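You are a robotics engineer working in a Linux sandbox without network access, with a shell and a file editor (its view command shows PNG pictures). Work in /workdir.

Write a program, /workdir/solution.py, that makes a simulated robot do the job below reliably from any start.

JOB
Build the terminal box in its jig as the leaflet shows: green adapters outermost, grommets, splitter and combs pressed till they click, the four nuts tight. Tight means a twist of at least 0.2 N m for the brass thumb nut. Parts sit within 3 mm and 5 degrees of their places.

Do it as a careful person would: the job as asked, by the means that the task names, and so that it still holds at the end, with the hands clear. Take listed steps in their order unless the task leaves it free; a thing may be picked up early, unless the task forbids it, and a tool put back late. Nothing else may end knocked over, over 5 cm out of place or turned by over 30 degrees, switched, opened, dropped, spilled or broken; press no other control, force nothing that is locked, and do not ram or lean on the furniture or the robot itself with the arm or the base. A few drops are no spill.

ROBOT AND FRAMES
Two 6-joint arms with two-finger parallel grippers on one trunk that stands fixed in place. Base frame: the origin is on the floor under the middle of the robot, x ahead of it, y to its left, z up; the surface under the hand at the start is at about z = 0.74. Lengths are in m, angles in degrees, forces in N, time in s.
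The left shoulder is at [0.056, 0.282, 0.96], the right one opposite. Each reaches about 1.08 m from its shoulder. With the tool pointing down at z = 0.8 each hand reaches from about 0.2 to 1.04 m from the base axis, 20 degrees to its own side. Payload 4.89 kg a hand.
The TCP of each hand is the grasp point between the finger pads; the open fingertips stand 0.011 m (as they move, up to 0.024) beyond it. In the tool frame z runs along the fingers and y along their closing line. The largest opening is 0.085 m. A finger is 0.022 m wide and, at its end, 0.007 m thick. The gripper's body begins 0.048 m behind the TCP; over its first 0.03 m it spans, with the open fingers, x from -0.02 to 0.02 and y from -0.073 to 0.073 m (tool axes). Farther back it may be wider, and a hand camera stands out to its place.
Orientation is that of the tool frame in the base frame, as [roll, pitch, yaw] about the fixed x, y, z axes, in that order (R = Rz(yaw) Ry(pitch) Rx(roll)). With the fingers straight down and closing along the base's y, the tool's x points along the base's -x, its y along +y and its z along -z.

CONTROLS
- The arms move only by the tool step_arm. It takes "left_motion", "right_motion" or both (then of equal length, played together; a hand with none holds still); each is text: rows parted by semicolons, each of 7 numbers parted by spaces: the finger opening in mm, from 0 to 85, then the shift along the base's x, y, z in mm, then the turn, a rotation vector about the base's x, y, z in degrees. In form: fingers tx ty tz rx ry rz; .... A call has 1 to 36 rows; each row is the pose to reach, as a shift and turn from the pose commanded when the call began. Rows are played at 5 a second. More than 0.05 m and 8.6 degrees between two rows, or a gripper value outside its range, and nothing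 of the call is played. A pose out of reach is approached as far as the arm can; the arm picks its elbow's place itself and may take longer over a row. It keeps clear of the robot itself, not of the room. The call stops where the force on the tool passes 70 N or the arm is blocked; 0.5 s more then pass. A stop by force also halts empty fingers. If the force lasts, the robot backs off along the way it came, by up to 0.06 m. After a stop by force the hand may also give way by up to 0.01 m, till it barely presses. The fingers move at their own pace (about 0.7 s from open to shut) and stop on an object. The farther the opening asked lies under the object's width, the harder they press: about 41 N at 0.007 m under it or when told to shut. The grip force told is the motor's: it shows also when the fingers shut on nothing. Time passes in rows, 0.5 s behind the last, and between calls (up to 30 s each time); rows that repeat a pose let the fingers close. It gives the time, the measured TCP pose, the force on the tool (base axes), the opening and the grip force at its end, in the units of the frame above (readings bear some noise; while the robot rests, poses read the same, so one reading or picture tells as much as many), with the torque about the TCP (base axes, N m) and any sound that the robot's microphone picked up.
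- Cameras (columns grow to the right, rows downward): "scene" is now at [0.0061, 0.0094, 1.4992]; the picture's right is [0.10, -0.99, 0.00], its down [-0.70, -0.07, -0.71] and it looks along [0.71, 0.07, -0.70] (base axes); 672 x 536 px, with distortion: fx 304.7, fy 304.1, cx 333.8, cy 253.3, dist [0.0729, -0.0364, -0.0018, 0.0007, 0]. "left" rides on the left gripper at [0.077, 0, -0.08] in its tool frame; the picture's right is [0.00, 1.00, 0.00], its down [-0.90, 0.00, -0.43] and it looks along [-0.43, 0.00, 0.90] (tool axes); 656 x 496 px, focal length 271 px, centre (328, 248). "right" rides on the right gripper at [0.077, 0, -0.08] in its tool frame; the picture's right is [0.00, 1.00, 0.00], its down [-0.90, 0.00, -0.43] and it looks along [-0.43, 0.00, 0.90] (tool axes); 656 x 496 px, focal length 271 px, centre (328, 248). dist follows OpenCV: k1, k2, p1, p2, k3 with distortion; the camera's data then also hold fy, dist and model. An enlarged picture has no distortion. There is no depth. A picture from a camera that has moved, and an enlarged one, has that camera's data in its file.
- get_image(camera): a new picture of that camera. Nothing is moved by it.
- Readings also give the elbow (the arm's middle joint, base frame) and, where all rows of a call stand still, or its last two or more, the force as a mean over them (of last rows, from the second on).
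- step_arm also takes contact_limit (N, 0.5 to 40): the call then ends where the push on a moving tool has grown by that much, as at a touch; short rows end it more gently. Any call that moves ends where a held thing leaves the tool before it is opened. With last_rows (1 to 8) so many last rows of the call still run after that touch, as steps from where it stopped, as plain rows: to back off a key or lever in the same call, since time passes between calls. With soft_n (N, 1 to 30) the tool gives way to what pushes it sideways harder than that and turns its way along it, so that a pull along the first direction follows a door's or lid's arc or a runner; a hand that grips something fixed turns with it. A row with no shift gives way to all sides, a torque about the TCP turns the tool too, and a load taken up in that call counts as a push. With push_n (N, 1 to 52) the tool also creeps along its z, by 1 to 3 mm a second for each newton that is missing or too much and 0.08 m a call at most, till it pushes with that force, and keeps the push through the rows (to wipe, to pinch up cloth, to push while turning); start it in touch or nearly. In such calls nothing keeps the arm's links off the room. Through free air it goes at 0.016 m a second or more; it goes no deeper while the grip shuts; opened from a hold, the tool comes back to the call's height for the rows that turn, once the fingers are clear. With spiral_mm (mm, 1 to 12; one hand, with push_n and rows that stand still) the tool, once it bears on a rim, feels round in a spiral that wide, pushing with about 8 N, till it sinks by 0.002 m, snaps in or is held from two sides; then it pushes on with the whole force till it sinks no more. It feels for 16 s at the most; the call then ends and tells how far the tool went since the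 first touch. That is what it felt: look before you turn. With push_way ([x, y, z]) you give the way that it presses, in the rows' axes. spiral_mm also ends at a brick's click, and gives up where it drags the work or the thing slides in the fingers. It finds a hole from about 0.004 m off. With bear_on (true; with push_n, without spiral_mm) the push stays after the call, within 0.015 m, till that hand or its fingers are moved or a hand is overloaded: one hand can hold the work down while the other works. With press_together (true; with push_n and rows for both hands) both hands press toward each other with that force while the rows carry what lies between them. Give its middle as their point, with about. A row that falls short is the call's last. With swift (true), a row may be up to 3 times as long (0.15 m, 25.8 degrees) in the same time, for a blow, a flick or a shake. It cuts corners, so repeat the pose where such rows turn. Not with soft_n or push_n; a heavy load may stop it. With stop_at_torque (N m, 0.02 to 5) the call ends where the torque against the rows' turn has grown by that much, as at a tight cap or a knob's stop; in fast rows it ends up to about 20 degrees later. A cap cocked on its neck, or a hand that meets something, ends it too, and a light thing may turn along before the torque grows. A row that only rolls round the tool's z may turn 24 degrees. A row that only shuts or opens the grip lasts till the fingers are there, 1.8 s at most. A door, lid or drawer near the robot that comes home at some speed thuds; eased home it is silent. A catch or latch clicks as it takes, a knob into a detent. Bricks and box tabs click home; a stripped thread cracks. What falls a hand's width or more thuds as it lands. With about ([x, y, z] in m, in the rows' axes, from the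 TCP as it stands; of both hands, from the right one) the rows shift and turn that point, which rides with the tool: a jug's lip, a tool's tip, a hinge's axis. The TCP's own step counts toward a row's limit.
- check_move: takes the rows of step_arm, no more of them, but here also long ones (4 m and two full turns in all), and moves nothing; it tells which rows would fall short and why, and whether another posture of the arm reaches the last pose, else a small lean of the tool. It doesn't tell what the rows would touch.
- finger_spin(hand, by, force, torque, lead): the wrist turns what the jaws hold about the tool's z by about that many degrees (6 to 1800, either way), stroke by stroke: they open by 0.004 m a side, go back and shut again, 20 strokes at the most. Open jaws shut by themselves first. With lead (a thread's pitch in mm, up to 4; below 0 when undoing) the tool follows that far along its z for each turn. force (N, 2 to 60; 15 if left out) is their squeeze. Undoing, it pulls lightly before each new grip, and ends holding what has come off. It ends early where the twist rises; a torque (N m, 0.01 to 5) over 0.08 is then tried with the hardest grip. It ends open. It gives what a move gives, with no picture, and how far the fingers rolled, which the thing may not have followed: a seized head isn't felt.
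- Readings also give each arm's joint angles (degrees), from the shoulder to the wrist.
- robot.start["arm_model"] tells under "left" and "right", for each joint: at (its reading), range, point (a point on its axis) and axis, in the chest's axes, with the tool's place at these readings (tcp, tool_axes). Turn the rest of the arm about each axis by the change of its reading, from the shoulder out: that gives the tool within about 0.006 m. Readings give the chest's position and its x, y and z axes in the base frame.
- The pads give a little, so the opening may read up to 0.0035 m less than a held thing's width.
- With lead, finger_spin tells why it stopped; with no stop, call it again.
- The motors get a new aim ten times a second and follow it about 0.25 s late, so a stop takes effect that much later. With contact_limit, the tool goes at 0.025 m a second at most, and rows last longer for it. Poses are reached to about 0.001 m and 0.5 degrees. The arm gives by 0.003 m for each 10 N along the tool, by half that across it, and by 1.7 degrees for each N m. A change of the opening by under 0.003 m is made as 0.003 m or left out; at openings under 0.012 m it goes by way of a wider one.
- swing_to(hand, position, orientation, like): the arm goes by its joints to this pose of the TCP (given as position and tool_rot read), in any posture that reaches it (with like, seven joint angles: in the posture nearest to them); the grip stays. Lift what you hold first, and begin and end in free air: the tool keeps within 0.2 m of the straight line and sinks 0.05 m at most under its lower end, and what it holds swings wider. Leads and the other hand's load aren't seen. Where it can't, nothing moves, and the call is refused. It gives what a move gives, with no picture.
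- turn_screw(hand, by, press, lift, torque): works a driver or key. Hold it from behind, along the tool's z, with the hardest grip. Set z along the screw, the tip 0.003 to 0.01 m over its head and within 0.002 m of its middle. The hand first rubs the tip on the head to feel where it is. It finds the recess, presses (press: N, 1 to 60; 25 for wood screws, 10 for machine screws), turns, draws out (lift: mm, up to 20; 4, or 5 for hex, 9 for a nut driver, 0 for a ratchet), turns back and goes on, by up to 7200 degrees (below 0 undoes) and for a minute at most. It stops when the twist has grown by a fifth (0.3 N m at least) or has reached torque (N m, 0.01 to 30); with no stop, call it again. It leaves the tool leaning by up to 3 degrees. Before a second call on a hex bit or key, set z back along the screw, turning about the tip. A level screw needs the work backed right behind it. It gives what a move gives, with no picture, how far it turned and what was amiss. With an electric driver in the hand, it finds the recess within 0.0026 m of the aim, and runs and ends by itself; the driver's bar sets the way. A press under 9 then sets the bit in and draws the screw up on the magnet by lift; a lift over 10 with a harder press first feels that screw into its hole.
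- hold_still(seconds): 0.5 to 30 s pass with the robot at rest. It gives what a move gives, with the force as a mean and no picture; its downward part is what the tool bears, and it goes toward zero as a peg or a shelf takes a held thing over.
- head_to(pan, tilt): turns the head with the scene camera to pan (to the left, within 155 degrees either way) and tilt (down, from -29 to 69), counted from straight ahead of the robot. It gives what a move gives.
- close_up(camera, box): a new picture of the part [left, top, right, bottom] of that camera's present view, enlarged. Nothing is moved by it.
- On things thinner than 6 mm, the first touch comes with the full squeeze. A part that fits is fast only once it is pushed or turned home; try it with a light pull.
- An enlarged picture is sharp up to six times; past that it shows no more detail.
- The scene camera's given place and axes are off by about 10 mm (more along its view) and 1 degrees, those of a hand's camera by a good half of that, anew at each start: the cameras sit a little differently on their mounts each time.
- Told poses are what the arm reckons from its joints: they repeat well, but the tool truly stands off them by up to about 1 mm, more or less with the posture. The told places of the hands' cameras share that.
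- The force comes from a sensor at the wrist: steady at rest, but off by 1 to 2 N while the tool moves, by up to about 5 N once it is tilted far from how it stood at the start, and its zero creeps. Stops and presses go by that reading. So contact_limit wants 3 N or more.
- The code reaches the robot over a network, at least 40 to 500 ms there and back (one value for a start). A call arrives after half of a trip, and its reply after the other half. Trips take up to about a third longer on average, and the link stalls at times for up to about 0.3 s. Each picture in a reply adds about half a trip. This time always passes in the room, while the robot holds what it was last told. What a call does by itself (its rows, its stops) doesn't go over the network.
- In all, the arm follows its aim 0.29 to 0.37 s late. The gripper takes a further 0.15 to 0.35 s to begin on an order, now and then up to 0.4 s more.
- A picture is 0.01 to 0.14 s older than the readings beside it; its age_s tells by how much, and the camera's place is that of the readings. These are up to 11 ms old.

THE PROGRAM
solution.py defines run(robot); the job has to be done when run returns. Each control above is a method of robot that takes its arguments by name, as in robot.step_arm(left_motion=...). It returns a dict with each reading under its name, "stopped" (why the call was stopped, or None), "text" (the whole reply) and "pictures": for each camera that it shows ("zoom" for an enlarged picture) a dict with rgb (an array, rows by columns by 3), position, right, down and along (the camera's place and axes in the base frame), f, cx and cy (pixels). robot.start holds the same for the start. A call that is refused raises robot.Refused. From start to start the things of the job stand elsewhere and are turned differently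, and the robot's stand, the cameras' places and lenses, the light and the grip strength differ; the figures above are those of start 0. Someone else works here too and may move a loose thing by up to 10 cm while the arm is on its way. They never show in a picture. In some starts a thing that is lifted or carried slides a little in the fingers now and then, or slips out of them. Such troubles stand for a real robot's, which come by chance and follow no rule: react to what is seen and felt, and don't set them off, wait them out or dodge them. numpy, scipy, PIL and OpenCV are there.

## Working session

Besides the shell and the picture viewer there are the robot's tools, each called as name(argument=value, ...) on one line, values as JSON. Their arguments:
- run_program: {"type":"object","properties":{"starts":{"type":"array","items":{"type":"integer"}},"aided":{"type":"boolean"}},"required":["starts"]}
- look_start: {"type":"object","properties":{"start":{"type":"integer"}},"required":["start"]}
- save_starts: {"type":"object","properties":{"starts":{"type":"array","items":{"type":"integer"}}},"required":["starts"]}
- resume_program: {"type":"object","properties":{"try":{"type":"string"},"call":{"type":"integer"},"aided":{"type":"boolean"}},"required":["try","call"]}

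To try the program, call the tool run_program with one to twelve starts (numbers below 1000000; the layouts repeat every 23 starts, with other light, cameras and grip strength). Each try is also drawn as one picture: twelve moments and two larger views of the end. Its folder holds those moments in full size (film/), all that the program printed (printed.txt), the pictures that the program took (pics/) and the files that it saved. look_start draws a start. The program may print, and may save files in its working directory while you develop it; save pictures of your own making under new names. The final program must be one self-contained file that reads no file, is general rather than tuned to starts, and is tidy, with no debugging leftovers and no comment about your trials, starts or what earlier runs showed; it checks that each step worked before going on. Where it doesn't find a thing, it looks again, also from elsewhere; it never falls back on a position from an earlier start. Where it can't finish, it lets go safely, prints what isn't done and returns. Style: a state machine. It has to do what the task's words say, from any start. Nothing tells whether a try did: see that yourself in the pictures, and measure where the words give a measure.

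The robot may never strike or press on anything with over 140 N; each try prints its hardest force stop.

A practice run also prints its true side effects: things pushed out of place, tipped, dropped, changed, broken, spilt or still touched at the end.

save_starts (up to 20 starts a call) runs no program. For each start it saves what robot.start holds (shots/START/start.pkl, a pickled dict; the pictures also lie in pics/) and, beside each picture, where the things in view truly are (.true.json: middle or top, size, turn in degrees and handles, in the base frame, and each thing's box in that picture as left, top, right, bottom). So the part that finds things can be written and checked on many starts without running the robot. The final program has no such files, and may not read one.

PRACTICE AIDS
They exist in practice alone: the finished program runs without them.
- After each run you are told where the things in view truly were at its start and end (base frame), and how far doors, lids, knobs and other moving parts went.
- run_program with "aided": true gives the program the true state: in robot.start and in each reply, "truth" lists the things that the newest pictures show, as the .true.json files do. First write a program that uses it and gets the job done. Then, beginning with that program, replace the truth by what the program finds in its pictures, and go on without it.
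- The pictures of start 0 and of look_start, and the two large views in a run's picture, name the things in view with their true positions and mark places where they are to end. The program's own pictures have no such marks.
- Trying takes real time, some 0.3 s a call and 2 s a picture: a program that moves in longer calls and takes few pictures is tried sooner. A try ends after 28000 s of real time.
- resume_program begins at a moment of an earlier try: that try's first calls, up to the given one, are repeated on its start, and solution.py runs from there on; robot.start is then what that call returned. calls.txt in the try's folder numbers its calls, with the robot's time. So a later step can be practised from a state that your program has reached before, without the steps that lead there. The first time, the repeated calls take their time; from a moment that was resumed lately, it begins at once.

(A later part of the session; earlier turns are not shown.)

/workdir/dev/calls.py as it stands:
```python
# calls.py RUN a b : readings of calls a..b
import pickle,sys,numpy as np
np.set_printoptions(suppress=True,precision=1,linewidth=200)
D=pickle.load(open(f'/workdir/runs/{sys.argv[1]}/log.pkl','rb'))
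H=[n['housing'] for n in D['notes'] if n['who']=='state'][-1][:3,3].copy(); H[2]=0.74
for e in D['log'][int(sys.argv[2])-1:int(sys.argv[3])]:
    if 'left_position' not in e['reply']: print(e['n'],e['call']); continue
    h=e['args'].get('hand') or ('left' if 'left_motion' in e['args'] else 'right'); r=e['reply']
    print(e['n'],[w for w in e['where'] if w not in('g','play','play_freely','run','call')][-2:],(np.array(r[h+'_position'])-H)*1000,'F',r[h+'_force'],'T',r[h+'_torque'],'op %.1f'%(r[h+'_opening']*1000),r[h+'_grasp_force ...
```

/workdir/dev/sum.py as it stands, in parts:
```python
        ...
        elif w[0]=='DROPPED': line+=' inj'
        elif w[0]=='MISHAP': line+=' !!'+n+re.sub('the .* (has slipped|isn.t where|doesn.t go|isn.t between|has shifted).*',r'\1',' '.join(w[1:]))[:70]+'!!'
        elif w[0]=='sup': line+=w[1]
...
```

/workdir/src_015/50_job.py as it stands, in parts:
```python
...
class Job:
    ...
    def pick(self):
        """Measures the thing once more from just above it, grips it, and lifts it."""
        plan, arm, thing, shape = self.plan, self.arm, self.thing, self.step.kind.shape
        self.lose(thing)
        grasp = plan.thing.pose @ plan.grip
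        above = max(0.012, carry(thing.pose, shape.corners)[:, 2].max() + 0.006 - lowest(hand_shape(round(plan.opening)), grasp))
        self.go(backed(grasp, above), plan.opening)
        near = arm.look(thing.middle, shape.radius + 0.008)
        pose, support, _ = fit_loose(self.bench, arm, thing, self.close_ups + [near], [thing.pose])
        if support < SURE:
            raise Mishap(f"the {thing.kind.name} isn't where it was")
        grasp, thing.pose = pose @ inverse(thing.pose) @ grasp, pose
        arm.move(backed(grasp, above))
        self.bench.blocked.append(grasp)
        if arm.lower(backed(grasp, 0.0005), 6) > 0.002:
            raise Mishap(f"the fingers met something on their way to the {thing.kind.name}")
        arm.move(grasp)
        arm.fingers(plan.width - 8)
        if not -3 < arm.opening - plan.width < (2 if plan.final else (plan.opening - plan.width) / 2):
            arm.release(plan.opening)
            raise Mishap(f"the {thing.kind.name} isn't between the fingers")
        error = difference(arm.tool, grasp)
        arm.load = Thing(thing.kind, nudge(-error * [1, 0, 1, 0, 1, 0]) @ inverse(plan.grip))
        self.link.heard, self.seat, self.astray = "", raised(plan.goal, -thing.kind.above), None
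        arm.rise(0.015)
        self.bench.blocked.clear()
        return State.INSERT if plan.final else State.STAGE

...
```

run_program(starts=[46,47,48,49,51,52,55,56,58,59,60,64], aided=true)

```text
start 46: the program ran to its end; ended at 734 s after 313 calls; force stops 0; side effects: none; picture: runs/015_start46/film.png
truly, at the start (base frame, m): green duplex adapter middle [0.622, -0.053, 0.753], turned -102.0 degrees; blue duplex adapter middle [0.741, -0.071, 0.753], turned -1.0 degrees; blue duplex adapter middle [0.634, 0.019, 0.753], turned 71.0 degrees; green duplex adapter middle [0.766, -0.193, 0.753], turned 116.0 degrees; drying capsule middle [0.72, -0.117, 0.759], turned 113.0 degrees; white splice cassette middle [0.696, 0.504, 0.746], turned -89.0 degrees; yellow splice cassette middle [0.758, 0.355, 0.746], turned -88.0 degrees; cassette lid middle [0.958, 0.044, 0.744], turned -56.0 degrees; rim gasket middle [0.967, -0.24, 0.744], turned -130.0 degrees; housing cover middle [0.91, 0.355, 0.753], turned -93.0 degrees; cable grommet middle [0.959, 0.19, 0.749], turned -77.0 degrees; cable grommet middle [0.865, 0.552, 0.749], turned -167.0 degrees; mini splitter middle [0.631, 0.101, 0.746], turned -160.0 degrees; splice comb middle [0.792, 0.58, 0.744], turned 161.0 degrees; splice comb middle [0.721, 0.603, 0.744], turned -157.0 degrees; brass thumb nut middle [0.666, 0.167, 0.747], turned -22.0 degrees
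truly, at the end (base frame, m): green duplex adapter middle [0.622, -0.053, 0.753], turned -102.0 degrees; blue duplex adapter middle [0.741, -0.071, 0.753], turned -1.0 degrees; blue duplex adapter middle [0.634, 0.019, 0.753], turned 71.0 degrees; green duplex adapter middle [0.766, -0.193, 0.753], turned 116.0 degrees; drying capsule middle [0.72, -0.117, 0.759], turned 113.0 degrees; white splice cassette middle [0.782, 0.111, 0.758], turned 90.0 degrees; yellow splice cassette middle [0.783, 0.112, 0.77], turned 90.0 degrees; cassette lid middle [0.782, 0.111, 0.78], turned -90.0 degrees; rim gasket middle [0.796, 0.1, 0.786], turned -90.0 degrees; housing cover middle [0.91, 0.355, 0.753], turned -93.0 degrees; cable grommet middle [0.959, 0.19, 0.749], turned -77.0 degrees; cable grommet middle [0.865, 0.552, 0.749], turned -167.0 degrees; mini splitter middle [0.631, 0.101, 0.746], turned -160.0 degrees; brass thumb nut middle [0.666, 0.167, 0.747], turned -22.0 degrees; brass thumb nut middle [0.794, -0.063, 0.747], turned -44.0 degrees; brass thumb nut middle [0.64, -0.123, 0.747], turned 10.0 degrees

start 47: the program ran to its end; ended at 966 s after 208 calls; force stops 0; side effects: none; picture: runs/015_start47/film.png
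truly, at the start (base frame, m): green duplex adapter middle [0.604, 0.186, 0.753], turned 25.0 degrees; blue duplex adapter middle [0.724, -0.265, 0.753], turned -118.0 degrees; blue duplex adapter middle [0.656, -0.381, 0.753], turned 110.0 degrees; green duplex adapter middle [0.973, -0.306, 0.753], turned -143.0 degrees; drying capsule middle [0.624, -0.061, 0.759], turned -134.0 degrees; white splice cassette middle [0.831, 0.539, 0.746], turned 2.0 degrees; yellow splice cassette middle [0.736, 0.324, 0.746], turned -89.0 degrees; cassette lid middle [0.957, 0.014, 0.744], turned 130.0 degrees; rim gasket middle [0.873, -0.162, 0.744], turned -12.0 degrees; housing cover middle [0.875, 0.347, 0.753], turned -89.0 degrees; cable grommet middle [0.64, -0.007, 0.749], turned 69.0 degrees; cable grommet middle [0.649, 0.393, 0.749], turned -162.0 degrees; mini splitter middle [0.634, 0.057, 0.746], turned 19.0 degrees; splice comb middle [0.622, 0.302, 0.744], turned 104.0 degrees; splice comb middle [0.695, 0.509, 0.744], turned 88.0 degrees; brass thumb nut middle [0.6, 0.457, 0.747], turned 154.0 degrees
truly, at the end (base frame, m): green duplex adapter middle [0.604, 0.186, 0.753], turned 25.0 degrees; blue duplex adapter middle [0.724, -0.265, 0.753], turned -118.0 degrees; blue duplex adapter middle [0.656, -0.381, 0.753], turned 110.0 degrees; green duplex adapter middle [0.973, -0.306, 0.753], turned -143.0 degrees; drying capsule middle [0.624, -0.061, 0.759], turned -134.0 degrees; white splice cassette middle [0.831, 0.539, 0.746], turned 2.0 degrees; yellow splice cassette middle [0.736, 0.324, 0.746], turned -89.0 degrees; cassette lid middle [0.957, 0.014, 0.744], turned 130.0 degrees; rim gasket middle [0.795, 0.1, 0.786], turned 90.0 degrees;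 housing cover middle [0.795, 0.1, 0.803], turned 89.0 degrees; cable grommet middle [0.64, -0.007, 0.749], turned 69.0 degrees; cable grommet middle [0.649, 0.393, 0.749], turned -162.0 degrees; mini splitter middle [0.634, 0.057, 0.746], turned 19.0 degrees; splice comb middle [0.622, 0.302, 0.744], turned 104.0 degrees; splice comb middle [0.695, 0.509, 0.744], turned 88.0 degrees; brass thumb nut middle [0.715, 0.031, 0.805], turned 74.0 degrees

start 48: the program ran to its end; ended at 1011 s after 467 calls; force stops 0; side effects: none; picture: runs/015_start48/film.png
truly, at the start (base frame, m): green duplex adapter middle [0.68, -0.125, 0.753], turned 84.0 degrees; blue duplex adapter middle [0.65, 0.072, 0.753], turned 59.0 degrees; blue duplex adapter middle [0.771, -0.235, 0.753], turned -142.0 degrees; green duplex adapter middle [0.84, -0.326, 0.753], turned 69.0 degrees; drying capsule middle [0.745, -0.169, 0.759], turned -104.0 degrees; white splice cassette middle [0.693, 0.618, 0.746], turned 158.0 degrees; yellow splice cassette middle [0.759, 0.333, 0.746], turned -89.0 degrees; cassette lid middle [0.964, 0.21, 0.744], turned -96.0 degrees; rim gasket middle [0.925, -0.138, 0.744], turned 90.0 degrees; housing cover middle [0.899, 0.436, 0.753], turned -92.0 degrees; cable grommet middle [0.712, 0.437, 0.749], turned -154.0 degrees; cable grommet middle [0.682, 0.343, 0.749], turned 62.0 degrees; mini splitter middle [0.756, -0.059, 0.746], turned -98.0 degrees; splice comb middle [0.696, 0.502, 0.744], turned -88.0 degrees; splice comb middle [0.827, 0.609, 0.744], turned 172.0 degrees; brass thumb nut middle [0.648, 0.528, 0.747], turned -133.0 degrees
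truly, at the end (base frame, m): green duplex adapter middle [0.68, -0.125, 0.753], turned 84.0 degrees; blue duplex adapter middle [0.637, 0.088, 0.749], turned 45.0 degrees; blue duplex adapter middle [0.771, -0.235, 0.753], turned -142.0 degrees; green duplex adapter middle [0.84, -0.326, 0.753], turned 69.0 degrees; drying capsule middle [0.745, -0.169, 0.759], turned -104.0 degrees; yellow splice cassette middle [0.782, 0.163, 0.77], turned 90.0 degrees; cassette lid middle [0.649, -0.019, 0.754], turned -101.0 degrees; rim gasket middle [0.925, -0.138, 0.744], turned 90.0 degrees; housing cover middle [0.899, 0.436, 0.753], turned -92.0 degrees; cable grommet middle [0.712, 0.437, 0.749], turned -154.0 degrees; cable grommet middle [0.682, 0.343, 0.749], turned 62.0 degrees; mini splitter middle [0.756, -0.059, 0.746], turned -98.0 degrees; splice comb middle [0.782, 0.163, 0.771], turned 90.0 degrees; brass thumb nut middle [0.648, 0.528, 0.747], turned -133.0 degrees; brass thumb nut middle [0.638, 0.023, 0.747], turned 57.0 degrees; brass thumb nut middle [0.601, 0.393, 0.747], turned 53.0 degrees
Not done: the lid isn't built in.
Not done: the gasket isn't built in.

start 49: the program ran to its end; ended at 1031 s after 469 calls; force stops 0; side effects: none; picture: runs/015_start49/film.png
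truly, at the start (base frame, m): green duplex adapter middle [0.98, 0.037, 0.753], turned -154.0 degrees; blue duplex adapter middle [0.71, -0.118, 0.753], turned -83.0 degrees; blue duplex adapter middle [0.761, -0.165, 0.753], turned -55.0 degrees; green duplex adapter middle [0.644, -0.009, 0.753], turned 144.0 degrees; drying capsule middle [0.732, -0.018, 0.759], turned -94.0 degrees; white splice cassette middle [0.735, 0.525, 0.746], turned -90.0 degrees; yellow splice cassette middle [0.668, 0.374, 0.746], turned 180.0 degrees; cassette lid middle [0.968, 0.186, 0.744], turned -107.0 degrees; rim gasket middle [0.889, -0.132, 0.744], turned -90.0 degrees; housing cover middle [0.882, 0.499, 0.753], turned -86.0 degrees; cable grommet middle [0.953, 0.334, 0.749], turned 27.0 degrees; cable grommet middle [0.754, 0.347, 0.749], turned 86.0 degrees; mini splitter middle [0.701, -0.068, 0.746], turned 5.0 degrees; splice comb middle [0.739, 0.656, 0.744], turned -16.0 degrees; splice comb middle [0.634, 0.53, 0.744], turned -96.0 degrees; brass thumb nut middle [0.628, 0.078, 0.747], turned 24.0 degrees
truly, at the end (base frame, m): green duplex adapter middle [0.98, 0.037, 0.753], turned -154.0 degrees; blue duplex adapter middle [0.71, -0.118, 0.753], turned -83.0 degrees; blue duplex adapter middle [0.761, -0.165, 0.753], turned -55.0 degrees; green duplex adapter middle [0.644, -0.009, 0.753], turned 144.0 degrees; drying capsule middle [0.732, -0.018, 0.759], turned -94.0 degrees; yellow splice cassette middle [0.783, 0.161, 0.77], turned -90.0 degrees; cassette lid middle [0.783, 0.162, 0.78], turned -90.0 degrees; rim gasket middle [0.796, 0.149, 0.786], turned 90.0 degrees; housing cover middle [0.882, 0.499, 0.753], turned -86.0 degrees; cable grommet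 middle [0.953, 0.334, 0.749], turned 27.0 degrees; cable grommet middle [0.754, 0.347, 0.749], turned 85.0 degrees; mini splitter middle [0.701, -0.068, 0.746], turned 5.0 degrees; brass thumb nut middle [0.628, 0.078, 0.747], turned 24.0 degrees; brass thumb nut middle [0.623, 0.144, 0.747], turned 12.0 degrees; brass thumb nut middle [0.901, 0.323, 0.747], turned 154.0 degrees; brass thumb nut middle [0.668, 0.158, 0.747], turned 82.0 degrees

start 51: the program ran to its end; ended at 705 s after 241 calls; force stops 0; side effects: none; picture: runs/015_start51/film.png
truly, at the start (base frame, m): green duplex adapter middle [0.664, 0.116, 0.753], turned -109.0 degrees; blue duplex adapter middle [0.697, -0.201, 0.753], turned -121.0 degrees; blue duplex adapter middle [0.86, -0.356, 0.753], turned -51.0 degrees; green duplex adapter middle [1.003, -0.029, 0.753], turned -16.0 degrees; drying capsule middle [0.804, -0.043, 0.759], turned -148.0 degrees; white splice cassette middle [0.713, 0.322, 0.746], turned -106.0 degrees; yellow splice cassette middle [0.751, 0.507, 0.746], turned 67.0 degrees; cassette lid middle [0.958, 0.151, 0.744], turned -91.0 degrees; rim gasket middle [0.873, -0.191, 0.744], turned -86.0 degrees; housing cover middle [0.951, 0.52, 0.753], turned 154.0 degrees; cable grommet middle [0.636, 0.297, 0.749], turned -131.0 degrees; cable grommet middle [0.919, 0.274, 0.749], turned 150.0 degrees; mini splitter middle [0.68, -0.057, 0.746], turned 174.0 degrees; splice comb middle [0.652, 0.448, 0.744], turned -123.0 degrees; splice comb middle [0.642, 0.557, 0.744], turned -127.0 degrees; brass thumb nut middle [0.665, 0.062, 0.747], turned -85.0 degrees
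truly, at the end (base frame, m): green duplex adapter middle [0.664, 0.116, 0.753], turned -109.0 degrees; blue duplex adapter middle [0.697, -0.201, 0.753], turned -121.0 degrees; blue duplex adapter middle [0.86, -0.356, 0.753], turned -51.0 degrees; green duplex adapter middle [1.003, -0.029, 0.753], turned -16.0 degrees; drying capsule middle [0.804, -0.043, 0.759], turned -148.0 degrees; white splice cassette middle [0.799, 0.147, 0.789], turned 178.0 degrees; yellow splice cassette middle [0.751, 0.507, 0.746], turned 67.0 degrees; cassette lid middle [0.958, 0.151, 0.744], turned -91.0 degrees; rim gasket middle [0.873, -0.191, 0.744], turned -86.0 degrees; housing cover middle [0.951, 0.52, 0.753], turned 154.0 degrees; cable grommet middle [0.636, 0.297, 0.749], turned -131.0 degrees; cable grommet middle [0.919, 0.274, 0.749], turned 150.0 degrees; mini splitter middle [0.68, -0.057, 0.746], turned 174.0 degrees; splice comb middle [0.652, 0.448, 0.744], turned -123.0 degrees; splice comb middle [0.642, 0.557, 0.744], turned -127.0 degrees; brass thumb nut middle [0.665, 0.062, 0.747], turned -85.0 degrees
Not done: the white cassette isn't built in.
Not done: the comb isn't built in.
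Not done: the yellow cassette isn't built in.
Not done: the comb isn't built in.
Not done: the lid isn't built in.
Not done: the gasket isn't built in.

start 52: the program ran to its end; ended at 752 s after 246 calls; force stops 0; side effects: none; picture: runs/015_start52/film.png
truly, at the start (base frame, m): green duplex adapter middle [0.638, -0.231, 0.753], turned -59.0 degrees; blue duplex adapter middle [0.982, 0.005, 0.753], turned -75.0 degrees; blue duplex adapter middle [0.663, -0.302, 0.753], turned -64.0 degrees; green duplex adapter middle [0.707, -0.191, 0.753], turned -88.0 degrees; drying capsule middle [0.612, -0.073, 0.759], turned -145.0 degrees; white splice cassette middle [0.713, 0.462, 0.746], turned -100.0 degrees; yellow splice cassette middle [0.728, 0.308, 0.746], turned -86.0 degrees; cassette lid middle [0.966, 0.125, 0.744], turned -87.0 degrees; rim gasket middle [0.911, -0.161, 0.744], turned 35.0 degrees; housing cover middle [0.903, 0.354, 0.753], turned -13.0 degrees; cable grommet middle [0.665, 0.067, 0.749], turned 14.0 degrees; cable grommet middle [0.913, 0.538, 0.749], turned -99.0 degrees; mini splitter middle [0.683, -0.086, 0.746], turned -54.0 degrees; splice comb middle [0.622, 0.575, 0.744], turned -28.0 degrees; splice comb middle [0.656, 0.209, 0.744], turned 151.0 degrees; brass thumb nut middle [0.653, 0.365, 0.747], turned 16.0 degrees
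truly, at the end (base frame, m): green duplex adapter middle [0.638, -0.231, 0.753], turned -59.0 degrees; blue duplex adapter middle [0.982, 0.005, 0.753], turned -75.0 degrees; blue duplex adapter middle [0.663, -0.302, 0.753], turned -64.0 degrees; green duplex adapter middle [0.707, -0.191, 0.753], turned -88.0 degrees; drying capsule middle [0.612, -0.073, 0.759], turned -145.0 degrees; white splice cassette middle [0.796, 0.094, 0.765], turned 161.0 degrees; yellow splice cassette middle [0.728, 0.308, 0.746], turned -86.0 degrees; cassette lid middle [0.966, 0.125, 0.744], turned -87.0 degrees; rim gasket middle [0.911, -0.161, 0.744], turned 35.0 degrees; housing cover middle [0.903, 0.354, 0.753], turned -13.0 degrees; cable grommet middle [0.665, 0.067, 0.749], turned 14.0 degrees; cable grommet middle [0.913, 0.538, 0.749], turned -99.0 degrees; mini splitter middle [0.683, -0.086, 0.746], turned -54.0 degrees; splice comb middle [0.622, 0.575, 0.744], turned -28.0 degrees; splice comb middle [0.656, 0.209, 0.744], turned 151.0 degrees; brass thumb nut middle [0.653, 0.365, 0.747], turned 16.0 degrees
Not done: the white cassette isn't built in.
Not done: the comb isn't built in.
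Not done: the yellow cassette isn't built in.
Not done: the comb isn't built in.
Not done: the lid isn't built in.
Not done: the gasket isn't built in.

start 55: the program ran to its end; ended at 906 s after 188 calls; force stops 0; side effects: none; picture: runs/015_start55/film.png
truly, at the start (base frame, m): green duplex adapter middle [0.762, -0.212, 0.753], turned -129.0 degrees; blue duplex adapter middle [0.916, 0.059, 0.753], turned 133.0 degrees; blue duplex adapter middle [0.702, 0.035, 0.753], turned 61.0 degrees; green duplex adapter middle [0.638, 0.122, 0.753], turned 179.0 degrees; drying capsule middle [0.828, -0.028, 0.759], turned -82.0 degrees; white splice cassette middle [0.728, 0.671, 0.746], turned -6.0 degrees; yellow splice cassette middle [0.752, 0.49, 0.746], turned 91.0 degrees; cassette lid middle [0.956, 0.188, 0.744], turned -106.0 degrees; rim gasket middle [0.886, -0.197, 0.744], turned 93.0 degrees; housing cover middle [0.942, 0.569, 0.753], turned 35.0 degrees; cable grommet middle [0.97, 0.307, 0.749], turned -124.0 degrees; cable grommet middle [0.63, 0.382, 0.749], turned 59.0 degrees; mini splitter middle [0.648, 0.24, 0.746], turned -108.0 degrees; splice comb middle [0.61, 0.471, 0.744], turned 148.0 degrees; splice comb middle [0.679, 0.601, 0.744], turned 90.0 degrees; brass thumb nut middle [0.695, 0.391, 0.747], turned -161.0 degrees
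truly, at the end (base frame, m): green duplex adapter middle [0.762, -0.212, 0.753], turned -129.0 degrees; blue duplex adapter middle [0.916, 0.059, 0.753], turned 133.0 degrees; blue duplex adapter middle [0.702, 0.035, 0.753], turned 61.0 degrees; green duplex adapter middle [0.638, 0.122, 0.753], turned 179.0 degrees; drying capsule middle [0.828, -0.028, 0.759], turned -82.0 degrees; white splice cassette middle [0.728, 0.671, 0.746], turned -6.0 degrees; yellow splice cassette middle [0.752, 0.49, 0.746], turned 91.0 degrees; cassette lid middle [0.956, 0.188, 0.744], turned -106.0 degrees; rim gasket middle [0.796, 0.2, 0.786], turned 90.0 degrees; housing cover middle [0.795, 0.2, 0.803], turned -91.0 degrees; cable grommet middle [0.97, 0.307, 0.749], turned -124.0 degrees; cable grommet middle [0.63, 0.382, 0.749], turned 59.0 degrees; mini splitter middle [0.648, 0.24, 0.746], turned -108.0 degrees; splice comb middle [0.61, 0.471, 0.744], turned 148.0 degrees; splice comb middle [0.679, 0.601, 0.744], turned 90.0 degrees; brass thumb nut middle [0.674, 0.317, 0.747], turned -159.0 degrees

start 56: the program ran to its end; ended at 987 s after 349 calls; force stops 0; side effects: none; picture: runs/015_start56/film.png
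truly, at the start (base frame, m): green duplex adapter middle [0.676, -0.023, 0.753], turned -78.0 degrees; blue duplex adapter middle [0.797, 0.003, 0.753], turned 161.0 degrees; blue duplex adapter middle [0.71, -0.175, 0.753], turned -13.0 degrees; green duplex adapter middle [0.755, -0.238, 0.753], turned -39.0 degrees; drying capsule middle [0.612, 0.03, 0.759], turned 90.0 degrees; white splice cassette middle [0.762, 0.555, 0.746], turned -47.0 degrees; yellow splice cassette middle [0.662, 0.362, 0.746], turned -108.0 degrees; cassette lid middle [0.962, 0.073, 0.744], turned -77.0 degrees; rim gasket middle [0.895, -0.146, 0.744], turned -86.0 degrees; housing cover middle [0.951, 0.52, 0.753], turned -3.0 degrees; cable grommet middle [0.952, 0.207, 0.749], turned -153.0 degrees; cable grommet middle [0.728, 0.644, 0.749], turned -94.0 degrees; mini splitter middle [0.64, 0.091, 0.746], turned -113.0 degrees; splice comb middle [0.667, 0.453, 0.744], turned 179.0 degrees; splice comb middle [0.766, 0.307, 0.744], turned -145.0 degrees; brass thumb nut middle [0.669, 0.214, 0.747], turned 85.0 degrees
truly, at the end (base frame, m): green duplex adapter middle [0.676, -0.023, 0.753], turned -78.0 degrees; blue duplex adapter middle [0.797, 0.003, 0.753], turned 161.0 degrees; blue duplex adapter middle [0.71, -0.175, 0.753], turned -13.0 degrees; green duplex adapter middle [0.755, -0.238, 0.753], turned -39.0 degrees; drying capsule middle [0.612, 0.03, 0.759], turned 90.0 degrees; white splice cassette middle [0.783, 0.162, 0.758], turned 90.0 degrees; yellow splice cassette middle [0.783, 0.162, 0.77], turned 90.0 degrees; cassette lid middle [0.783, 0.162, 0.78], turned -90.0 degrees; rim gasket middle [0.795, 0.15, 0.786], turned -90.0 degrees; housing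 cover middle [0.951, 0.52, 0.753], turned -3.0 degrees; cable grommet middle [0.952, 0.207, 0.749], turned -153.0 degrees; cable grommet middle [0.728, 0.644, 0.749], turned -94.0 degrees; mini splitter middle [0.64, 0.091, 0.746], turned -113.0 degrees; brass thumb nut middle [0.669, 0.214, 0.747], turned 85.0 degrees; brass thumb nut middle [0.625, -0.086, 0.747], turned 126.0 degrees; brass thumb nut middle [0.783, -0.137, 0.747], turned -155.0 degrees

start 58: the program ran to its end; ended at 462 s after 207 calls; force stops 0; side effects: none; picture: runs/015_start58/film.png
truly, at the start (base frame, m): green duplex adapter middle [0.674, -0.073, 0.753], turned -130.0 degrees; blue duplex adapter middle [0.665, 0.091, 0.753], turned -29.0 degrees; blue duplex adapter middle [0.674, -0.148, 0.753], turned 11.0 degrees; green duplex adapter middle [0.616, 0.019, 0.753], turned -167.0 degrees; drying capsule middle [0.635, -0.187, 0.759], turned 12.0 degrees; white splice cassette middle [0.743, 0.557, 0.746], turned -88.0 degrees; yellow splice cassette middle [0.735, 0.332, 0.746], turned -82.0 degrees; cassette lid middle [0.946, 0.103, 0.744], turned 93.0 degrees; rim gasket middle [0.874, -0.219, 0.744], turned -41.0 degrees; housing cover middle [0.935, 0.474, 0.753], turned 150.0 degrees; cable grommet middle [0.842, 0.257, 0.749], turned -115.0 degrees; cable grommet middle [0.642, 0.142, 0.749], turned -34.0 degrees; mini splitter middle [0.983, -0.012, 0.746], turned -22.0 degrees; splice comb middle [0.699, 0.432, 0.744], turned -78.0 degrees; splice comb middle [0.636, 0.482, 0.744], turned -125.0 degrees; brass thumb nut middle [0.903, 0.245, 0.747], turned 164.0 degrees
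truly, at the end (base frame, m): green duplex adapter middle [0.674, -0.073, 0.753], turned -130.0 degrees; blue duplex adapter middle [0.665, 0.091, 0.753], turned -29.0 degrees; blue duplex adapter middle [0.674, -0.148, 0.753], turned 11.0 degrees; green duplex adapter middle [0.616, 0.019, 0.753], turned -167.0 degrees; drying capsule middle [0.635, -0.187, 0.759], turned 12.0 degrees; white splice cassette middle [0.782, 0.111, 0.758], turned 90.0 degrees; yellow splice cassette middle [0.783, 0.112, 0.77], turned -90.0 degrees; cassette lid middle [0.782, 0.112, 0.78], turned 90.0 degrees; rim gasket middle [0.795, 0.1, 0.786], turned 89.0 degrees; housing cover middle [0.935, 0.474, 0.753], turned 150.0 degrees; cable grommet middle [0.842, 0.257, 0.749], turned -115.0 degrees; cable grommet middle [0.642, 0.142, 0.749], turned -34.0 degrees; mini splitter middle [0.983, -0.012, 0.746], turned -22.0 degrees; brass thumb nut middle [0.903, 0.245, 0.747], turned 164.0 degrees; brass thumb nut middle [0.651, 0.25, 0.747], turned -79.0 degrees; brass thumb nut middle [0.66, 0.315, 0.747], turned -168.0 degrees

start 59: the program ran to its end; ended at 1067 s after 357 calls; force stops 0; side effects: wt body was pushed out of place; picture: runs/015_start59/film.png
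truly, at the start (base frame, m): green duplex adapter middle [0.653, -0.2, 0.753], turned 56.0 degrees; blue duplex adapter middle [0.782, -0.027, 0.753], turned 134.0 degrees; blue duplex adapter middle [0.71, -0.157, 0.753], turned 97.0 degrees; green duplex adapter middle [0.657, -0.294, 0.753], turned -20.0 degrees; drying capsule middle [0.659, -0.008, 0.759], turned 165.0 degrees; white splice cassette middle [0.776, 0.515, 0.746], turned -119.0 degrees; yellow splice cassette middle [0.729, 0.346, 0.746], turned -86.0 degrees; cassette lid middle [0.96, 0.22, 0.744], turned -118.0 degrees; rim gasket middle [0.864, -0.24, 0.744], turned 113.0 degrees; housing cover middle [1.007, 0.505, 0.753], turned 145.0 degrees; cable grommet middle [0.598, 0.24, 0.749], turned -106.0 degrees; cable grommet middle [0.64, 0.304, 0.749], turned 145.0 degrees; mini splitter middle [0.912, -0.076, 0.746], turned -29.0 degrees; splice comb middle [0.793, 0.375, 0.744], turned 74.0 degrees; splice comb middle [0.659, 0.439, 0.744], turned -168.0 degrees; brass thumb nut middle [0.71, -0.013, 0.747], turned 174.0 degrees
truly, at the end (base frame, m): green duplex adapter middle [0.739, -0.002, 0.786], turned 87.0 degrees; blue duplex adapter middle [0.797, 0.008, 0.774], turned 177.0 degrees; blue duplex adapter middle [0.781, 0.086, 0.766], turned 90.0 degrees; green duplex adapter middle [0.657, -0.294, 0.753], turned -20.0 degrees; drying capsule middle [0.659, -0.008, 0.759], turned 165.0 degrees; white splice cassette middle [0.776, 0.515, 0.746], turned -119.0 degrees; yellow splice cassette middle [0.729, 0.346, 0.746], turned -86.0 degrees; cassette lid middle [0.96, 0.22, 0.744], turned -118.0 degrees; rim gasket middle [0.864, -0.24, 0.744], turned 113.0 degrees; housing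 cover middle [1.007, 0.505, 0.753], turned 145.0 degrees; cable grommet middle [0.598, 0.24, 0.749], turned -106.0 degrees; cable grommet middle [0.82, 0.158, 0.771], turned 87.0 degrees; mini splitter middle [0.912, -0.076, 0.746], turned -29.0 degrees; splice comb middle [0.793, 0.375, 0.744], turned 74.0 degrees; splice comb middle [0.659, 0.439, 0.744], turned -168.0 degrees; brass thumb nut middle [0.706, -0.013, 0.747], turned 170.0 degrees
Not done: the blue adapter isn't built in.
Not done: the blue adapter isn't built in.
Not done: the green adapter isn't built in.
Not done: the capsule isn't built in.
Not done: the splitter isn't built in.

start 60: the program ran to its end; ended at 1379 s after 400 calls; force stops 0; side effects: none; picture: runs/015_start60/film.png
truly, at the start (base frame, m): green duplex adapter middle [0.82, 0.03, 0.753], turned 160.0 degrees; blue duplex adapter middle [0.864, -0.046, 0.753], turned 49.0 degrees; blue duplex adapter middle [0.735, -0.028, 0.753], turned 8.0 degrees; green duplex adapter middle [0.928, -0.047, 0.753], turned -177.0 degrees; drying capsule middle [0.633, -0.213, 0.759], turned -38.0 degrees; white splice cassette middle [0.68, 0.694, 0.746], turned 31.0 degrees; yellow splice cassette middle [0.748, 0.416, 0.746], turned -89.0 degrees; cassette lid middle [0.986, 0.199, 0.744], turned 83.0 degrees; rim gasket middle [0.861, -0.191, 0.744], turned -88.0 degrees; housing cover middle [0.912, 0.474, 0.753], turned -93.0 degrees; cable grommet middle [0.673, 0.478, 0.749], turned -104.0 degrees; cable grommet middle [0.67, 0.131, 0.749], turned 151.0 degrees; mini splitter middle [0.908, 0.072, 0.746], turned 37.0 degrees; splice comb middle [0.613, 0.344, 0.744], turned -100.0 degrees; splice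 comb middle [0.64, 0.563, 0.744], turned -84.0 degrees; brass thumb nut middle [0.651, 0.407, 0.747], turned -54.0 degrees
truly, at the end (base frame, m): green duplex adapter middle [0.867, -0.026, 0.753], turned -6.0 degrees; blue duplex adapter middle [0.864, -0.049, 0.753], turned 43.0 degrees; blue duplex adapter middle [0.735, -0.028, 0.753], turned 8.0 degrees; green duplex adapter middle [0.928, -0.047, 0.753], turned -177.0 degrees; drying capsule middle [0.633, -0.213, 0.759], turned -38.0 degrees; white splice cassette middle [0.68, 0.694, 0.746], turned 31.0 degrees; yellow splice cassette middle [0.748, 0.416, 0.746], turned -89.0 degrees; cassette lid middle [0.986, 0.199, 0.744], turned 83.0 degrees; rim gasket middle [0.794, 0.2, 0.786], turned 90.0 degrees; housing cover middle [0.796, 0.199, 0.803], turned 90.0 degrees; cable grommet middle [0.673, 0.478, 0.749], turned -104.0 degrees; cable grommet middle [0.67, 0.131, 0.749], turned 151.0 degrees; mini splitter middle [0.912, 0.072, 0.746], turned 43.0 degrees; splice comb middle [0.613, 0.344, 0.744], turned -100.0 degrees; splice comb middle [0.64, 0.563, 0.744], turned -84.0 degrees; brass thumb nut middle [0.715, 0.27, 0.805], turned -98.0 degrees

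start 64: the program ran to its end; ended at 1685 s after 516 calls; force stops 0; side effects: none; picture: runs/015_start64/film.png
truly, at the start (base frame, m): green duplex adapter middle [0.669, -0.16, 0.753], turned -128.0 degrees; blue duplex adapter middle [0.702, -0.071, 0.753], turned 151.0 degrees; blue duplex adapter middle [0.639, -0.051, 0.753], turned 114.0 degrees; green duplex adapter middle [0.853, -0.019, 0.753], turned -98.0 degrees; drying capsule middle [0.72, -0.31, 0.759], turned 178.0 degrees; white splice cassette middle [0.634, 0.668, 0.746], turned -125.0 degrees; yellow splice cassette middle [0.765, 0.395, 0.746], turned -63.0 degrees; cassette lid middle [0.966, 0.271, 0.744], turned -113.0 degrees; rim gasket middle [0.93, -0.172, 0.744], turned 153.0 degrees; housing cover middle [0.951, 0.576, 0.753], turned 83.0 degrees; cable grommet middle [0.618, 0.164, 0.749], turned -174.0 degrees; cable grommet middle [0.886, 0.388, 0.749], turned 82.0 degrees; mini splitter middle [0.656, 0.088, 0.746], turned 41.0 degrees; splice comb middle [0.657, 0.567, 0.744], turned 5.0 degrees; splice comb middle [0.742, 0.666, 0.744], turned -41.0 degrees; brass thumb nut middle [0.65, 0.392, 0.747], turned 155.0 degrees
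truly, at the end (base frame, m): green duplex adapter middle [0.669, -0.16, 0.753], turned -128.0 degrees; blue duplex adapter middle [0.702, -0.071, 0.753], turned 151.0 degrees; blue duplex adapter middle [0.639, -0.051, 0.753], turned 114.0 degrees; green duplex adapter middle [0.853, -0.019, 0.753], turned -98.0 degrees; drying capsule middle [0.72, -0.31, 0.759], turned 178.0 degrees; white splice cassette middle [0.634, 0.668, 0.746], turned -125.0 degrees; yellow splice cassette middle [0.765, 0.395, 0.746], turned -63.0 degrees; cassette lid middle [0.966, 0.271, 0.744], turned -113.0 degrees; rim gasket middle [0.795, 0.2, 0.786], turned 90.0 degrees; housing cover middle [0.796, 0.2, 0.803], turned -90.0 degrees; cable grommet middle [0.618, 0.164, 0.749], turned -174.0 degrees; cable grommet middle [0.886, 0.388, 0.749], turned 82.0 degrees; mini splitter middle [0.656, 0.088, 0.746], turned 41.0 degrees; splice comb middle [0.657, 0.567, 0.744], turned 5.0 degrees; splice comb middle [0.742, 0.666, 0.744], turned -41.0 degrees; brass thumb nut middle [0.715, 0.13, 0.805], turned -136.0 degrees
```

```bash
cd /workdir && python3 dev/sum.py -t 015 | sed 's/the fingers met something on their way to the/met/g; s/has slipped/slip/g; s/propped/pr/g' | cut -c1-1000
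```

```text
== 015_start46
[143] yellow ca l  A542(88) p85 inj !![79]slip!! RET[81] A576(90) p84 inj !![94]slip!! RET[96] LOC[100] new1 F[108]{0.82 pr [-27 -17 44] tilt 21 gap -0.2} A1115(85)* p74 STA A574(90) p84 h82 sh0.1 = 91 z0.1
[242] comb l  A200(86) p85 inj !![155]slip!! RET[157] LOC[161] new1 F[169]{0.62 pr [-72 -64 32] tilt 100 gap -4.4} DRA[169] P RET[174] LOC[178] new1 F[186]{0.54 pr [-70 -53 24] tilt 88 gap 0.2} A11(60)* p74 STA A36(61) p69 STA A181(85) p80 h75 sh-0.2 sh2.1 P P<snap> = 88 z0.2
[308] gasket r  A885(69) p19 !![284]isn't where!! RET[285] A966(71) p73 h79 sh-1.0 = 76 z0.8
   LEA[308]
   +3 plain
== 015_start47
[111] nut l  A90(71) p74 inj !![75]slip!! A115(81) p83 !![88]slip!! RET[90] LOC[94] new2 F[102]{0.71 pr [-70 -80 72] tilt 0 gap -2.3} 1060 380 = 8 z2.2
[155] nut l  A103(77) p82 inj !![122]slip!! RET[124] LOC[128] new1 F[138]{0.37 pr [22 -0 62] tilt 95 gap -6.7} F[145]{0.77 pr [70 79 72] tilt 0 gap -2.7} 1040 400 = 83 z1.5
   T 748! T 702! T 728! T 8! T 0! T 0! LEA[204]
   +3 plain
== 015_start48
[95] white cas l  A613(91) p77 !![29]slip!! RET[31] A620(92) p85 inj !![44]slip!! RET[46] LOC[50] new1 F[59]{0.84 pr [-28 -23 39] tilt 29 gap 0.1} A886(81)* p74 STA A622(92) p86 h86 sh-0.3 = 91 z0.1
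 lid l  A287(91) p88 STA !![183]slip!! RET[185] A272(89) p75 !![198]slip!! RET[200] LOC[204] new1 F[212]{0.77 pr [ 118 -100 13] tilt 18 gap -3.8} A628(85)* p89 STA A-362(37)** p11 !![236]isn't where!! LOC[237] new0 F[245]{0.75 pr [ 168 -125 14] tilt 9 gap 22.7} A487(81)* p89 STA A-437(35)** p18 !![270]isn't where!! RET[271] A-372(37)** p09 !![283]isn't where!! RET[284] A-379(36)** p09 !![295]isn't where!! LOC[296] new0 F[304]{0.75 pr [ 169 -124 14] tilt 10 gap 22.1} A407(79)* p89 STA A-367(37)** p16 !![329]isn't where!! LOC[330] new0 F[338]{0.79 pr [ 169 -123 14] tilt 10 gap 21.8} DRA[338] P RET[342] A-245(41)** p16 !![353]isn't where!! RET[354] A-330(38)** p09 !![365]isn't where!! LOC[366] new3 F[374]{0.81 pr [ 167 -146 14] tilt 10 gap 27.4} A555(87)* p92 STA A0(50) p12 !![395]isn't where!! LOC[396] new0 F[404]{0.81 pr [ 168 -145 14] tilt 9 gap 24.8} A446(82)* p91 STA A2(50) p18 !![424]isn't where!! RET[425] A-432(33)** LOC[434] new0 F[442]{0.81 pr [ 168 -145 14] tilt 9 gap 23.7} A660
   +3 plain
   2 Not done: the lid isn't built in.
== 015_start49
[97] white cas l  A603(90) p89 inj !![31]slip!! RET[33] LOC[37] new1 F[45]{0.83 pr [-27 -36 30] tilt 51 gap -0.1} DRA[45] P RET[49] LOC[53] new1 F[61]{0.88 pr [-25 -12 37] tilt 29 gap -0.0} A1224(90)* p65 STA A658(93) p89 h85 sh-0.0 = 93 z-0.0
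[133] comb l  A140(84) p90 inj !![108]slip!! RET[110] LOC[114] new1 F[122]{0.90 pr [-11 -13 20] tilt 0 gap -1.2} sh2.2 P P<snap> = 88 z0.9
[206] yellow ca l  A653(94) p01 !![138]isn't where!! RET[139] A652(94) p88 inj !![153]slip!! RET[155] LOC[159] new2 F[168]{0.85 pr [-68 -34 54] tilt 2 gap 0.3} A1212(90)* p89 STA A654(94) p89 h85 sh-0.0 = 94 z-0.2
[357] comb l  A192(90) p86 inj !![217]slip!! RET[219] A98(72) p78 STA A36(66) p54 STA !![249]slip!! RET[251] A182(87) p85 inj !![266]slip!! LOC[268] new0 F[276]{0.34 pr [-43 35 23] tilt 35 gap -8.8} new2 F[284]{0.70 pr [-145 40 6] tilt 175 gap 9.5} A171(70)* p86 STA A111(71) p82 STA A92(68)* p61 STA A179(88) p90 h83 sh-0.0 sh2.2 P P<snap> = 88 z0.2
[460] gasket l  A1009(75) p70 inj !![404]slip!! RET[406] LOC[410] new1 F[418]{0.74 pr [19 6 51] tilt 2 gap 0.2} A1853(70)* p72 STA A891(75) p67 inj !![444]slip!! LOC[446] new1 F[455]{0.74 pr [ 1 1 46] tilt 179 gap -0.8} = 79 z0.8
   LEA[460]
   +1 plain
== 015_start51
 white cas l  A566(87) p87 inj !![30]slip!! RET[32] LOC[36] new2 F[45]{0.73 pr [-31 -38 29] tilt 50 gap -0.4} DRA[45] P RET[49] LOC[53] new1 F[61]{0.74 pr [-24 -7 31] tilt 56 gap -1.0} DRA[61] P LOC[65] new1 F[73]{0.72 pr [-25 -7 30] tilt 56 gap -0.9} DRA[73] P LOC[77] new1 F[85]{0.77 pr [-25 -7 31] tilt 56 gap -1.0} DRA[85] P RET[89] LOC[93] new1 F[101]{0.78 pr [-25 -7 31] tilt 56 gap -1.0} DRA[101] P RET[105] LOC[109] new1 F[119]{0.74 pr [-25 -7 31] tilt 56 gap -1.0} DRA[119] P LOC[123] new1 F[131]{0.76 pr [-25 -7 31] tilt 56 gap -1.0} DRA[131] P LOC[135] new1 F[143]{0.70 pr [-25 -7 31] tilt 56 gap -1.0} DRA[143] P RET[147] LOC[151] new1 F[159]{0.75 pr [-25 -7 31] tilt 56 gap -1.0} DRA[159] P RET[163] LOC[167] new1 F[175]{0.76 pr [-25 -7 31] tilt 56 gap -0.9} DRA[175] P LOC[179] new1 F[187]{0.74 pr [-25 -7 31] tilt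 56 gap -1.0} DRA[187] P LOC[191] new1 F[199]{0.74 pr [-26 -8 31] tilt 58 gap -0.8} DRA[199] P RET[203] LOC[208] new1 F[217]{0.76 pr [-25 -7 31] tilt 56 gap -1.0} DRA[217] 
   +0 plain
   6 Not done: the white cassette isn't built in.
== 015_start52
 white cas l  A435(82) p80 inj !![32]slip!! RET[34] LOC[39] new1 F[47]{0.74 pr [-25 -18 37] tilt 29 gap 0.4} DRA[47] P RET[52] LOC[56] new1 F[65]{0.70 pr [-26 -38 30] tilt 50 gap -0.2} DRA[65] P LOC[69] new1 F[78]{0.65 pr [ -2 -37 30] tilt 50 gap -0.5} DRA[78] P LOC[82] new1 F[91]{0.71 pr [-20 -36 30] tilt 52 gap -0.7} DRA[91] P RET[95] LOC[99] new1 F[107]{0.68 pr [-31 -36 29] tilt 51 gap -0.9} DRA[107] P RET[111] LOC[116] new1 F[125]{0.68 pr [-25 -7 31] tilt 56 gap -0.8} DRA[125] P LOC[129] new1 F[137]{0.65 pr [-25 -7 31] tilt 56 gap -1.0} DRA[137] P LOC[141] new1 F[150]{0.65 pr [-25 -7 31] tilt 56 gap -1.0} DRA[150] P RET[154] LOC[158] new1 F[166]{0.67 pr [-25 -7 31] tilt 56 gap -0.8} DRA[166] P RET[170] LOC[174] new1 F[182]{0.66 pr [-25 -7 31] tilt 56 gap -0.9} DRA[182] P LOC[186] new1 F[194]{0.64 pr [-25 -7 31] tilt 56 gap -0.8} DRA[194] P LOC[198] new1 F[207]{0.66 pr [-26 -7 31] tilt 58 gap -1.0} DRA[207] P RET[211] LOC[215] new1 F[223]{0.68 pr [-25 -7 31] tilt 56 gap -0.9} DRA[22
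   +0 plain
   6 Not done: the white cassette isn't built in.
== 015_start55
[77] cover l  A832(77) p62 inj !![56]slip!! RET[58] LOC[62] new1 F[71]{0.72 pr [-0 0 63] tilt 0 gap -3.3} = 78 z0.9
[110] nut l  A89(75) p04 !![82]isn't where!! A65(69) p79 h81 sh6.3 1050 390 = 8 z1.5
   T 764! T 701! T 748! T 20! T 8! T 1! LEA[185]
   +3 plain
== 015_start56
[138] comb l  A180(90) p72 inj !![52]slip!! RET[54] LOC[59] new1 F[68]{0.79 pr [-13 -12 21] tilt 12 gap -2.1} DRA[68] P RET[72] LOC[76] new1 F[84]{0.86 pr [-11 -23 22] tilt 13 gap -1.9} DRA[84] P LOC[88] new1 F[96]{0.86 pr [-12 -20 21] tilt 11 gap -1.9} A306(83)* p87 STA A164(87) p82 h71 sh-0.3 sh2.1 P P<snap> = 92 z0.3
[168] yellow ca l  A564(89) p84 inj !![149]slip!! RET[151] LOC[155] new1 F[163]{0.82 pr [-12 -12 30] tilt 0 gap -5.2} = 91 z0.4
[272] comb l  A174(89) p80 inj !![180]slip!! RET[182] LOC[186] new1 F[196]{0.70 pr [-77 -28 17] tilt 99 gap 1.5} DRA[196] P RET[200] LOC[205] new1 F[214]{0.70 pr [-78 6 16] tilt 89 gap 0.5} A98(67)* p51 STA A-2(57) p87 STA A175(89) p81 h77 sh-0.5 sh2.0 P P<snap> = 88 z0.2
[343] gasket r  A861(68) p71 inj !![321]slip!! RET[323] LOC[327] new1 F[336]{0.76 pr [ 0 -0 46] tilt 179 gap -0.4} = 79 z1.0
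   LEA[343]
   +2 plain
== 015_start58
[75] comb l  A189(87) p82 inj !![49]slip!! RET[51] LOC[55] new1 F[63]{0.77 pr [-12 -13 20] tilt 0 gap -1.5} sh2.7 P P P<snap> = 92 z1.0
[181] lid l  A271(89) p80 STA !![133]slip!! RET[135] A274(90) p84 STA A246(87) p80 inj !![162]slip!! RET[164] LOC[168] new1 F[176]{0.69 pr [-12 -13 41] tilt 0 gap -3.3} = 88 z0.5
   LEA[203]
   +4 plain
== 015_start59
 blue adap l  A117(69) p85 inj !![106]slip!! RET[108] LOC[112] new1 F[120]{0.78 pr [70 18 40] tilt 87 gap 0.8} DRA[120] P RET[124] LOC[128] new1 F[137]{0.75 pr [49 41 17] tilt 0 gap 0.4} DRA[137] P LOC[141] new1 F[150]{0.70 pr [50 16 18] tilt 179 gap 0.1} DRA[150] P LOC[154] new1 F[163]{0.79 pr [51 7 22] tilt 148 gap -0.1} A294(77)* DRA[167] P RET[171] LOC[175] new3 F[183]{0.77 pr [52 9 22] tilt 22 gap -0.7} A317(77)* p75 STA A-98(18) LOC[203] new1 F[211]{0.68 pr [85 68 -1] tilt 90 gap -4.5} DRA[211] !![214]the left arm fell short!! LOC[215] new2 F[224]{0.12 pr [93 18 -2] tilt 162 gap -4.5} F[230]{0.21 pr [186 -33 64] tilt 105 gap 30.0} F[236]{0.69 flat [79 74 13] tilt 90 gap -10.0} A166(84) p85 h78 sh1.2 = 87 z-1.1 xy0.3,1.9 tilt5 = 71 z-0.5 xy0.2,1.8 tilt5 = 68 z-0.6 xy0.2,1.7 tilt6 LOC[260] new5 F[268]{0.76 pr [142 1 35] tilt 173 gap 26.3} A284(78)* p70 !![276]met blue adapter!! RET[277] LOC[281] new2 F[289]{0.73 pr [142 1 32] tilt 2 gap 27.6} A332(80)* p64 !![297]met blue adapter!!
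   +2 plain
   5 Not done: the blue adapter isn't built in.
== 015_start60
[117] gasket l  A858(68) p60 inj !![33]slip!! RET[35] LOC[40] new1 F[50]{0.66 pr [53 13 62] tilt 9 gap 0.8} DRA[50] P RET[54] LOC[58] new1 F[66]{0.65 pr [53 13 62] tilt 171 gap 0.8} DRA[66] P LOC[70] new2 F[80]{0.67 pr [52 10 61] tilt 171 gap 0.8} A1437(65)* p77 STA A795(69) p67 h73 sh-0.1 = 77 z0.5
[216] nut l  A85(75) p81 inj !![148]slip!! A97(74) p74 inj !![161]slip!! RET[163] A42(71) p65 STA A86(74) p83 inj !![190]slip!! A104(79) p81 h83 sh5.4 1050 390 = 79 z1.6
[313] nut l  A43(70) p68 STA A62(73) p59 STA A47(70) p75 STA A119(81) p83 inj !![271]slip!! A48(68) p76 STA A102(75) p79 h84 sh5.9 1060 380 = 85 z1.3
   T 763! T 722! T 722! T 0! T 0! T 0! LEA[393]
   +2 plain
== 015_start64
[101] gasket l  A929(71) p75 inj !![32]slip!! RET[34] LOC[39] new1 F[48]{0.66 pr [145 71 30] tilt 166 gap -2.7} A1805(73)* p76 STA A837(68) p02 !![70]isn't where!! LOC[71] new1 F[79]{0.75 flat [354 33 4] tilt 0 gap 21.9} A765(67) p53 h71 sh-0.3 = 81 z0.7
[164] cover l  A833(77) p69 inj !![113]slip!! RET[115] LOC[121] new1 F[129]{0.75 pr [-16 7 79] tilt 8 gap 1.1} A1703(75)* p70 STA A951(81) p70 h75 sh0.3 = 81 z0.6
[294] nut l  A81(72) p76 inj !![199]slip!! A83(71) p77 inj !![213]slip!! RET[215] LOC[219] new1 F[227]{0.64 pr [-88 -32 61] tilt 1 gap -4.0} DRA[227] P LOC[231] new1 F[239]{0.66 pr [-46 -58 61] tilt 0 gap -3.9} A99(66)* p61 STA A24(65) p72 STA A76(71) p73 h77 sh6.4 1060 380 = 83 z2.2
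[484] nut l  A40(63) p71 STA A80(73) p76 inj !![320]slip!! RET[322] A-17(50) p26 !![329]isn't where!! RET[330] A-15(51) p24 !![337]isn't where!! LOC[338] new1 F[346]{0.58 flat [ 25 -128 8] tilt 0 gap 26.0} A-15(51) p36 h65(-0.1 2.1 0) sh5.4 1060 380 = 61 z-4.9 = 68 z-4.9 = 67 z-4.9 LOC[374] new0 F[383]{0.66 pr [ 70 -80 61] tilt 0 gap -3.9} A74(64)* p67 STA A-9(52) p26 !![405]isn't where!! RET[406] A-11(51) p25 !![413]isn't where!! RET[414] A-18(50) p24 !![422]isn't where!! LOC[423] new0 F[431]{0.64 flat [ 45 -130 8] tilt 180 gap 20.9} A31(67) p75 STA A46(66) p67 STA A85(74) p75 h81 sh5.5 1060 380 = 75 z1.1
   T 746! T 724! T 730! T 27! T 20! T 1! LEA[509]
   +1 plain
```

```bash
cd /workdir && export OMP_NUM_THREADS=1 OPENBLAS_NUM_THREADS=1 && awk -F'[][]' '$2>=183 && $2<=200' runs/015_start59/trace.txt | cut -c1-150; python3 dev/calls.py 015_start59 189 199 | cut -c1-150; python3 dev/near.py 015_start59 193; python3 dev/showm.py 015 s0.45 c4 fit 59:187,190,201 51:73 64:327,346,344,431
```

```text
[183]      fit_fallen= 0.77 propped [52.  9. 22.] tilt 22 gap -0.7 cpu 2
[183]     plan left stage [804.17  98.44] -> [804.17  -1.56] tilt 22 roll 75->69 w 27.4 op 30.9 cpu 27.5
[183] AIM blue adapter left t=598
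[187]     sup 317(77)*
[187]     plan left stage [804.22  98.54] -> [804.22  -1.46] tilt 22 roll 75->69 w 27.4 op 30.9 cpu 24.6
[187] PICK blue adapter left t=635
[189]      fit_loose [-0.1  0.   0.3 -0.   0.  -0. ] ev 421 sup [0.74 0.8  0.75] 734
[195] STAGE blue adapter left t=676
[198]     step_arm ['contact_limit'] z 58.9 F [0.1, -1.3, -0.2] op 27.6 stopped in row 3 (left hand): touch
[200]     plan left final [804.22  -1.46] -> [780.35  84.15] tilt 0 roll 69->-15 w 27.4 op 39.4 cpu 0.0
[200] AIM blue adapter left t=685
189 close_up
190 ['pick', 'move'] [-12.2 -48.8  74.8] F [0.0, -1.3, -1.2] T [0.14, -0.08, 0.05] op 31.3 0.0   
191 ['_noted_lower', 'lower'] [ -0.9 -48.   44. ] F [0.2, -1.1, -1.0] T [0.06, -0.05, 0.05] op 31.3 0.1   
192 ['pick', 'move'] [  0.1 -48.7  43.7] F [0.0, -0.8, -1.3] T [0.06, -0.08, 0.04] op 31.3 0.0   
193 ['pick', 'move'] [  0.2 -48.6  43.6] F [-0.2, -0.8, -1.2] T [0.11, -0.08, 0.04] op 31.3 0.1   
194 ['pick', 'fingers'] [ -0.2 -48.7  44.2] F [1.6, -0.3, -1.3] T [0.07, -0.16, 0.04] op 28.1 40.5   
195 ['pick', 'rise'] [ -0.1 -49.   57.4] F [-0.4, -0.9, -6.7] T [-0.14, -0.14, 0.03] op 28.1 39.6   
196 ['travel', 'move'] [   8.8 -149.1   62.3] F [-0.4, -1.9, 3.5] T [0.1, -0.02, 0.05] op 27.6 38.9   
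197 ['travel', 'move'] [   8.9 -149.1   58.6] F [-0.4, -1.9, 6.7] T [0.03, -0.02, 0.01] op 27.6 38.6   
198 ['_noted_lower', 'lower'] [   8.8 -148.6   58.9] F [0.1, -1.3, -0.2] T [-0.08, -0.07, 0.0] op 27.6 38.8 the force on the tool changed by as much a
199 ['release', 'fingers'] [   9.2 -148.5   59.2] F [-0.2, 0.1, 0.5] T [-0.04, -0.04, 0.01] op 31.3 0.0   
193 left tcp in housing [49.  0. 43.] z [ 0.    0.37 -0.93] x [-1.   -0.01 -0.  ] op 31 low 13.7
    housing 0.2 hand pt [-11. -17.  19.] at [60. -9. 19.]
    jig 32.3 hand pt [-14. -35. -17.] at [ 63. -39.  46.]
    green adapter 4.6 hand pt [-14. -31. -13.] at [ 63. -34.  43.]
    ~comb 17.3 hand pt [ 12. -48. -33.] at [ 36. -56.  56.]
    ~blue adapter 1.5 hand pt [ -9. -16.  23.] at [58. -6. 17.]
    wrist [[48.0, -91.0, 268.0], [23.0, -180.0, 231.0], [-106.0, -144.0, 231.0]]
```

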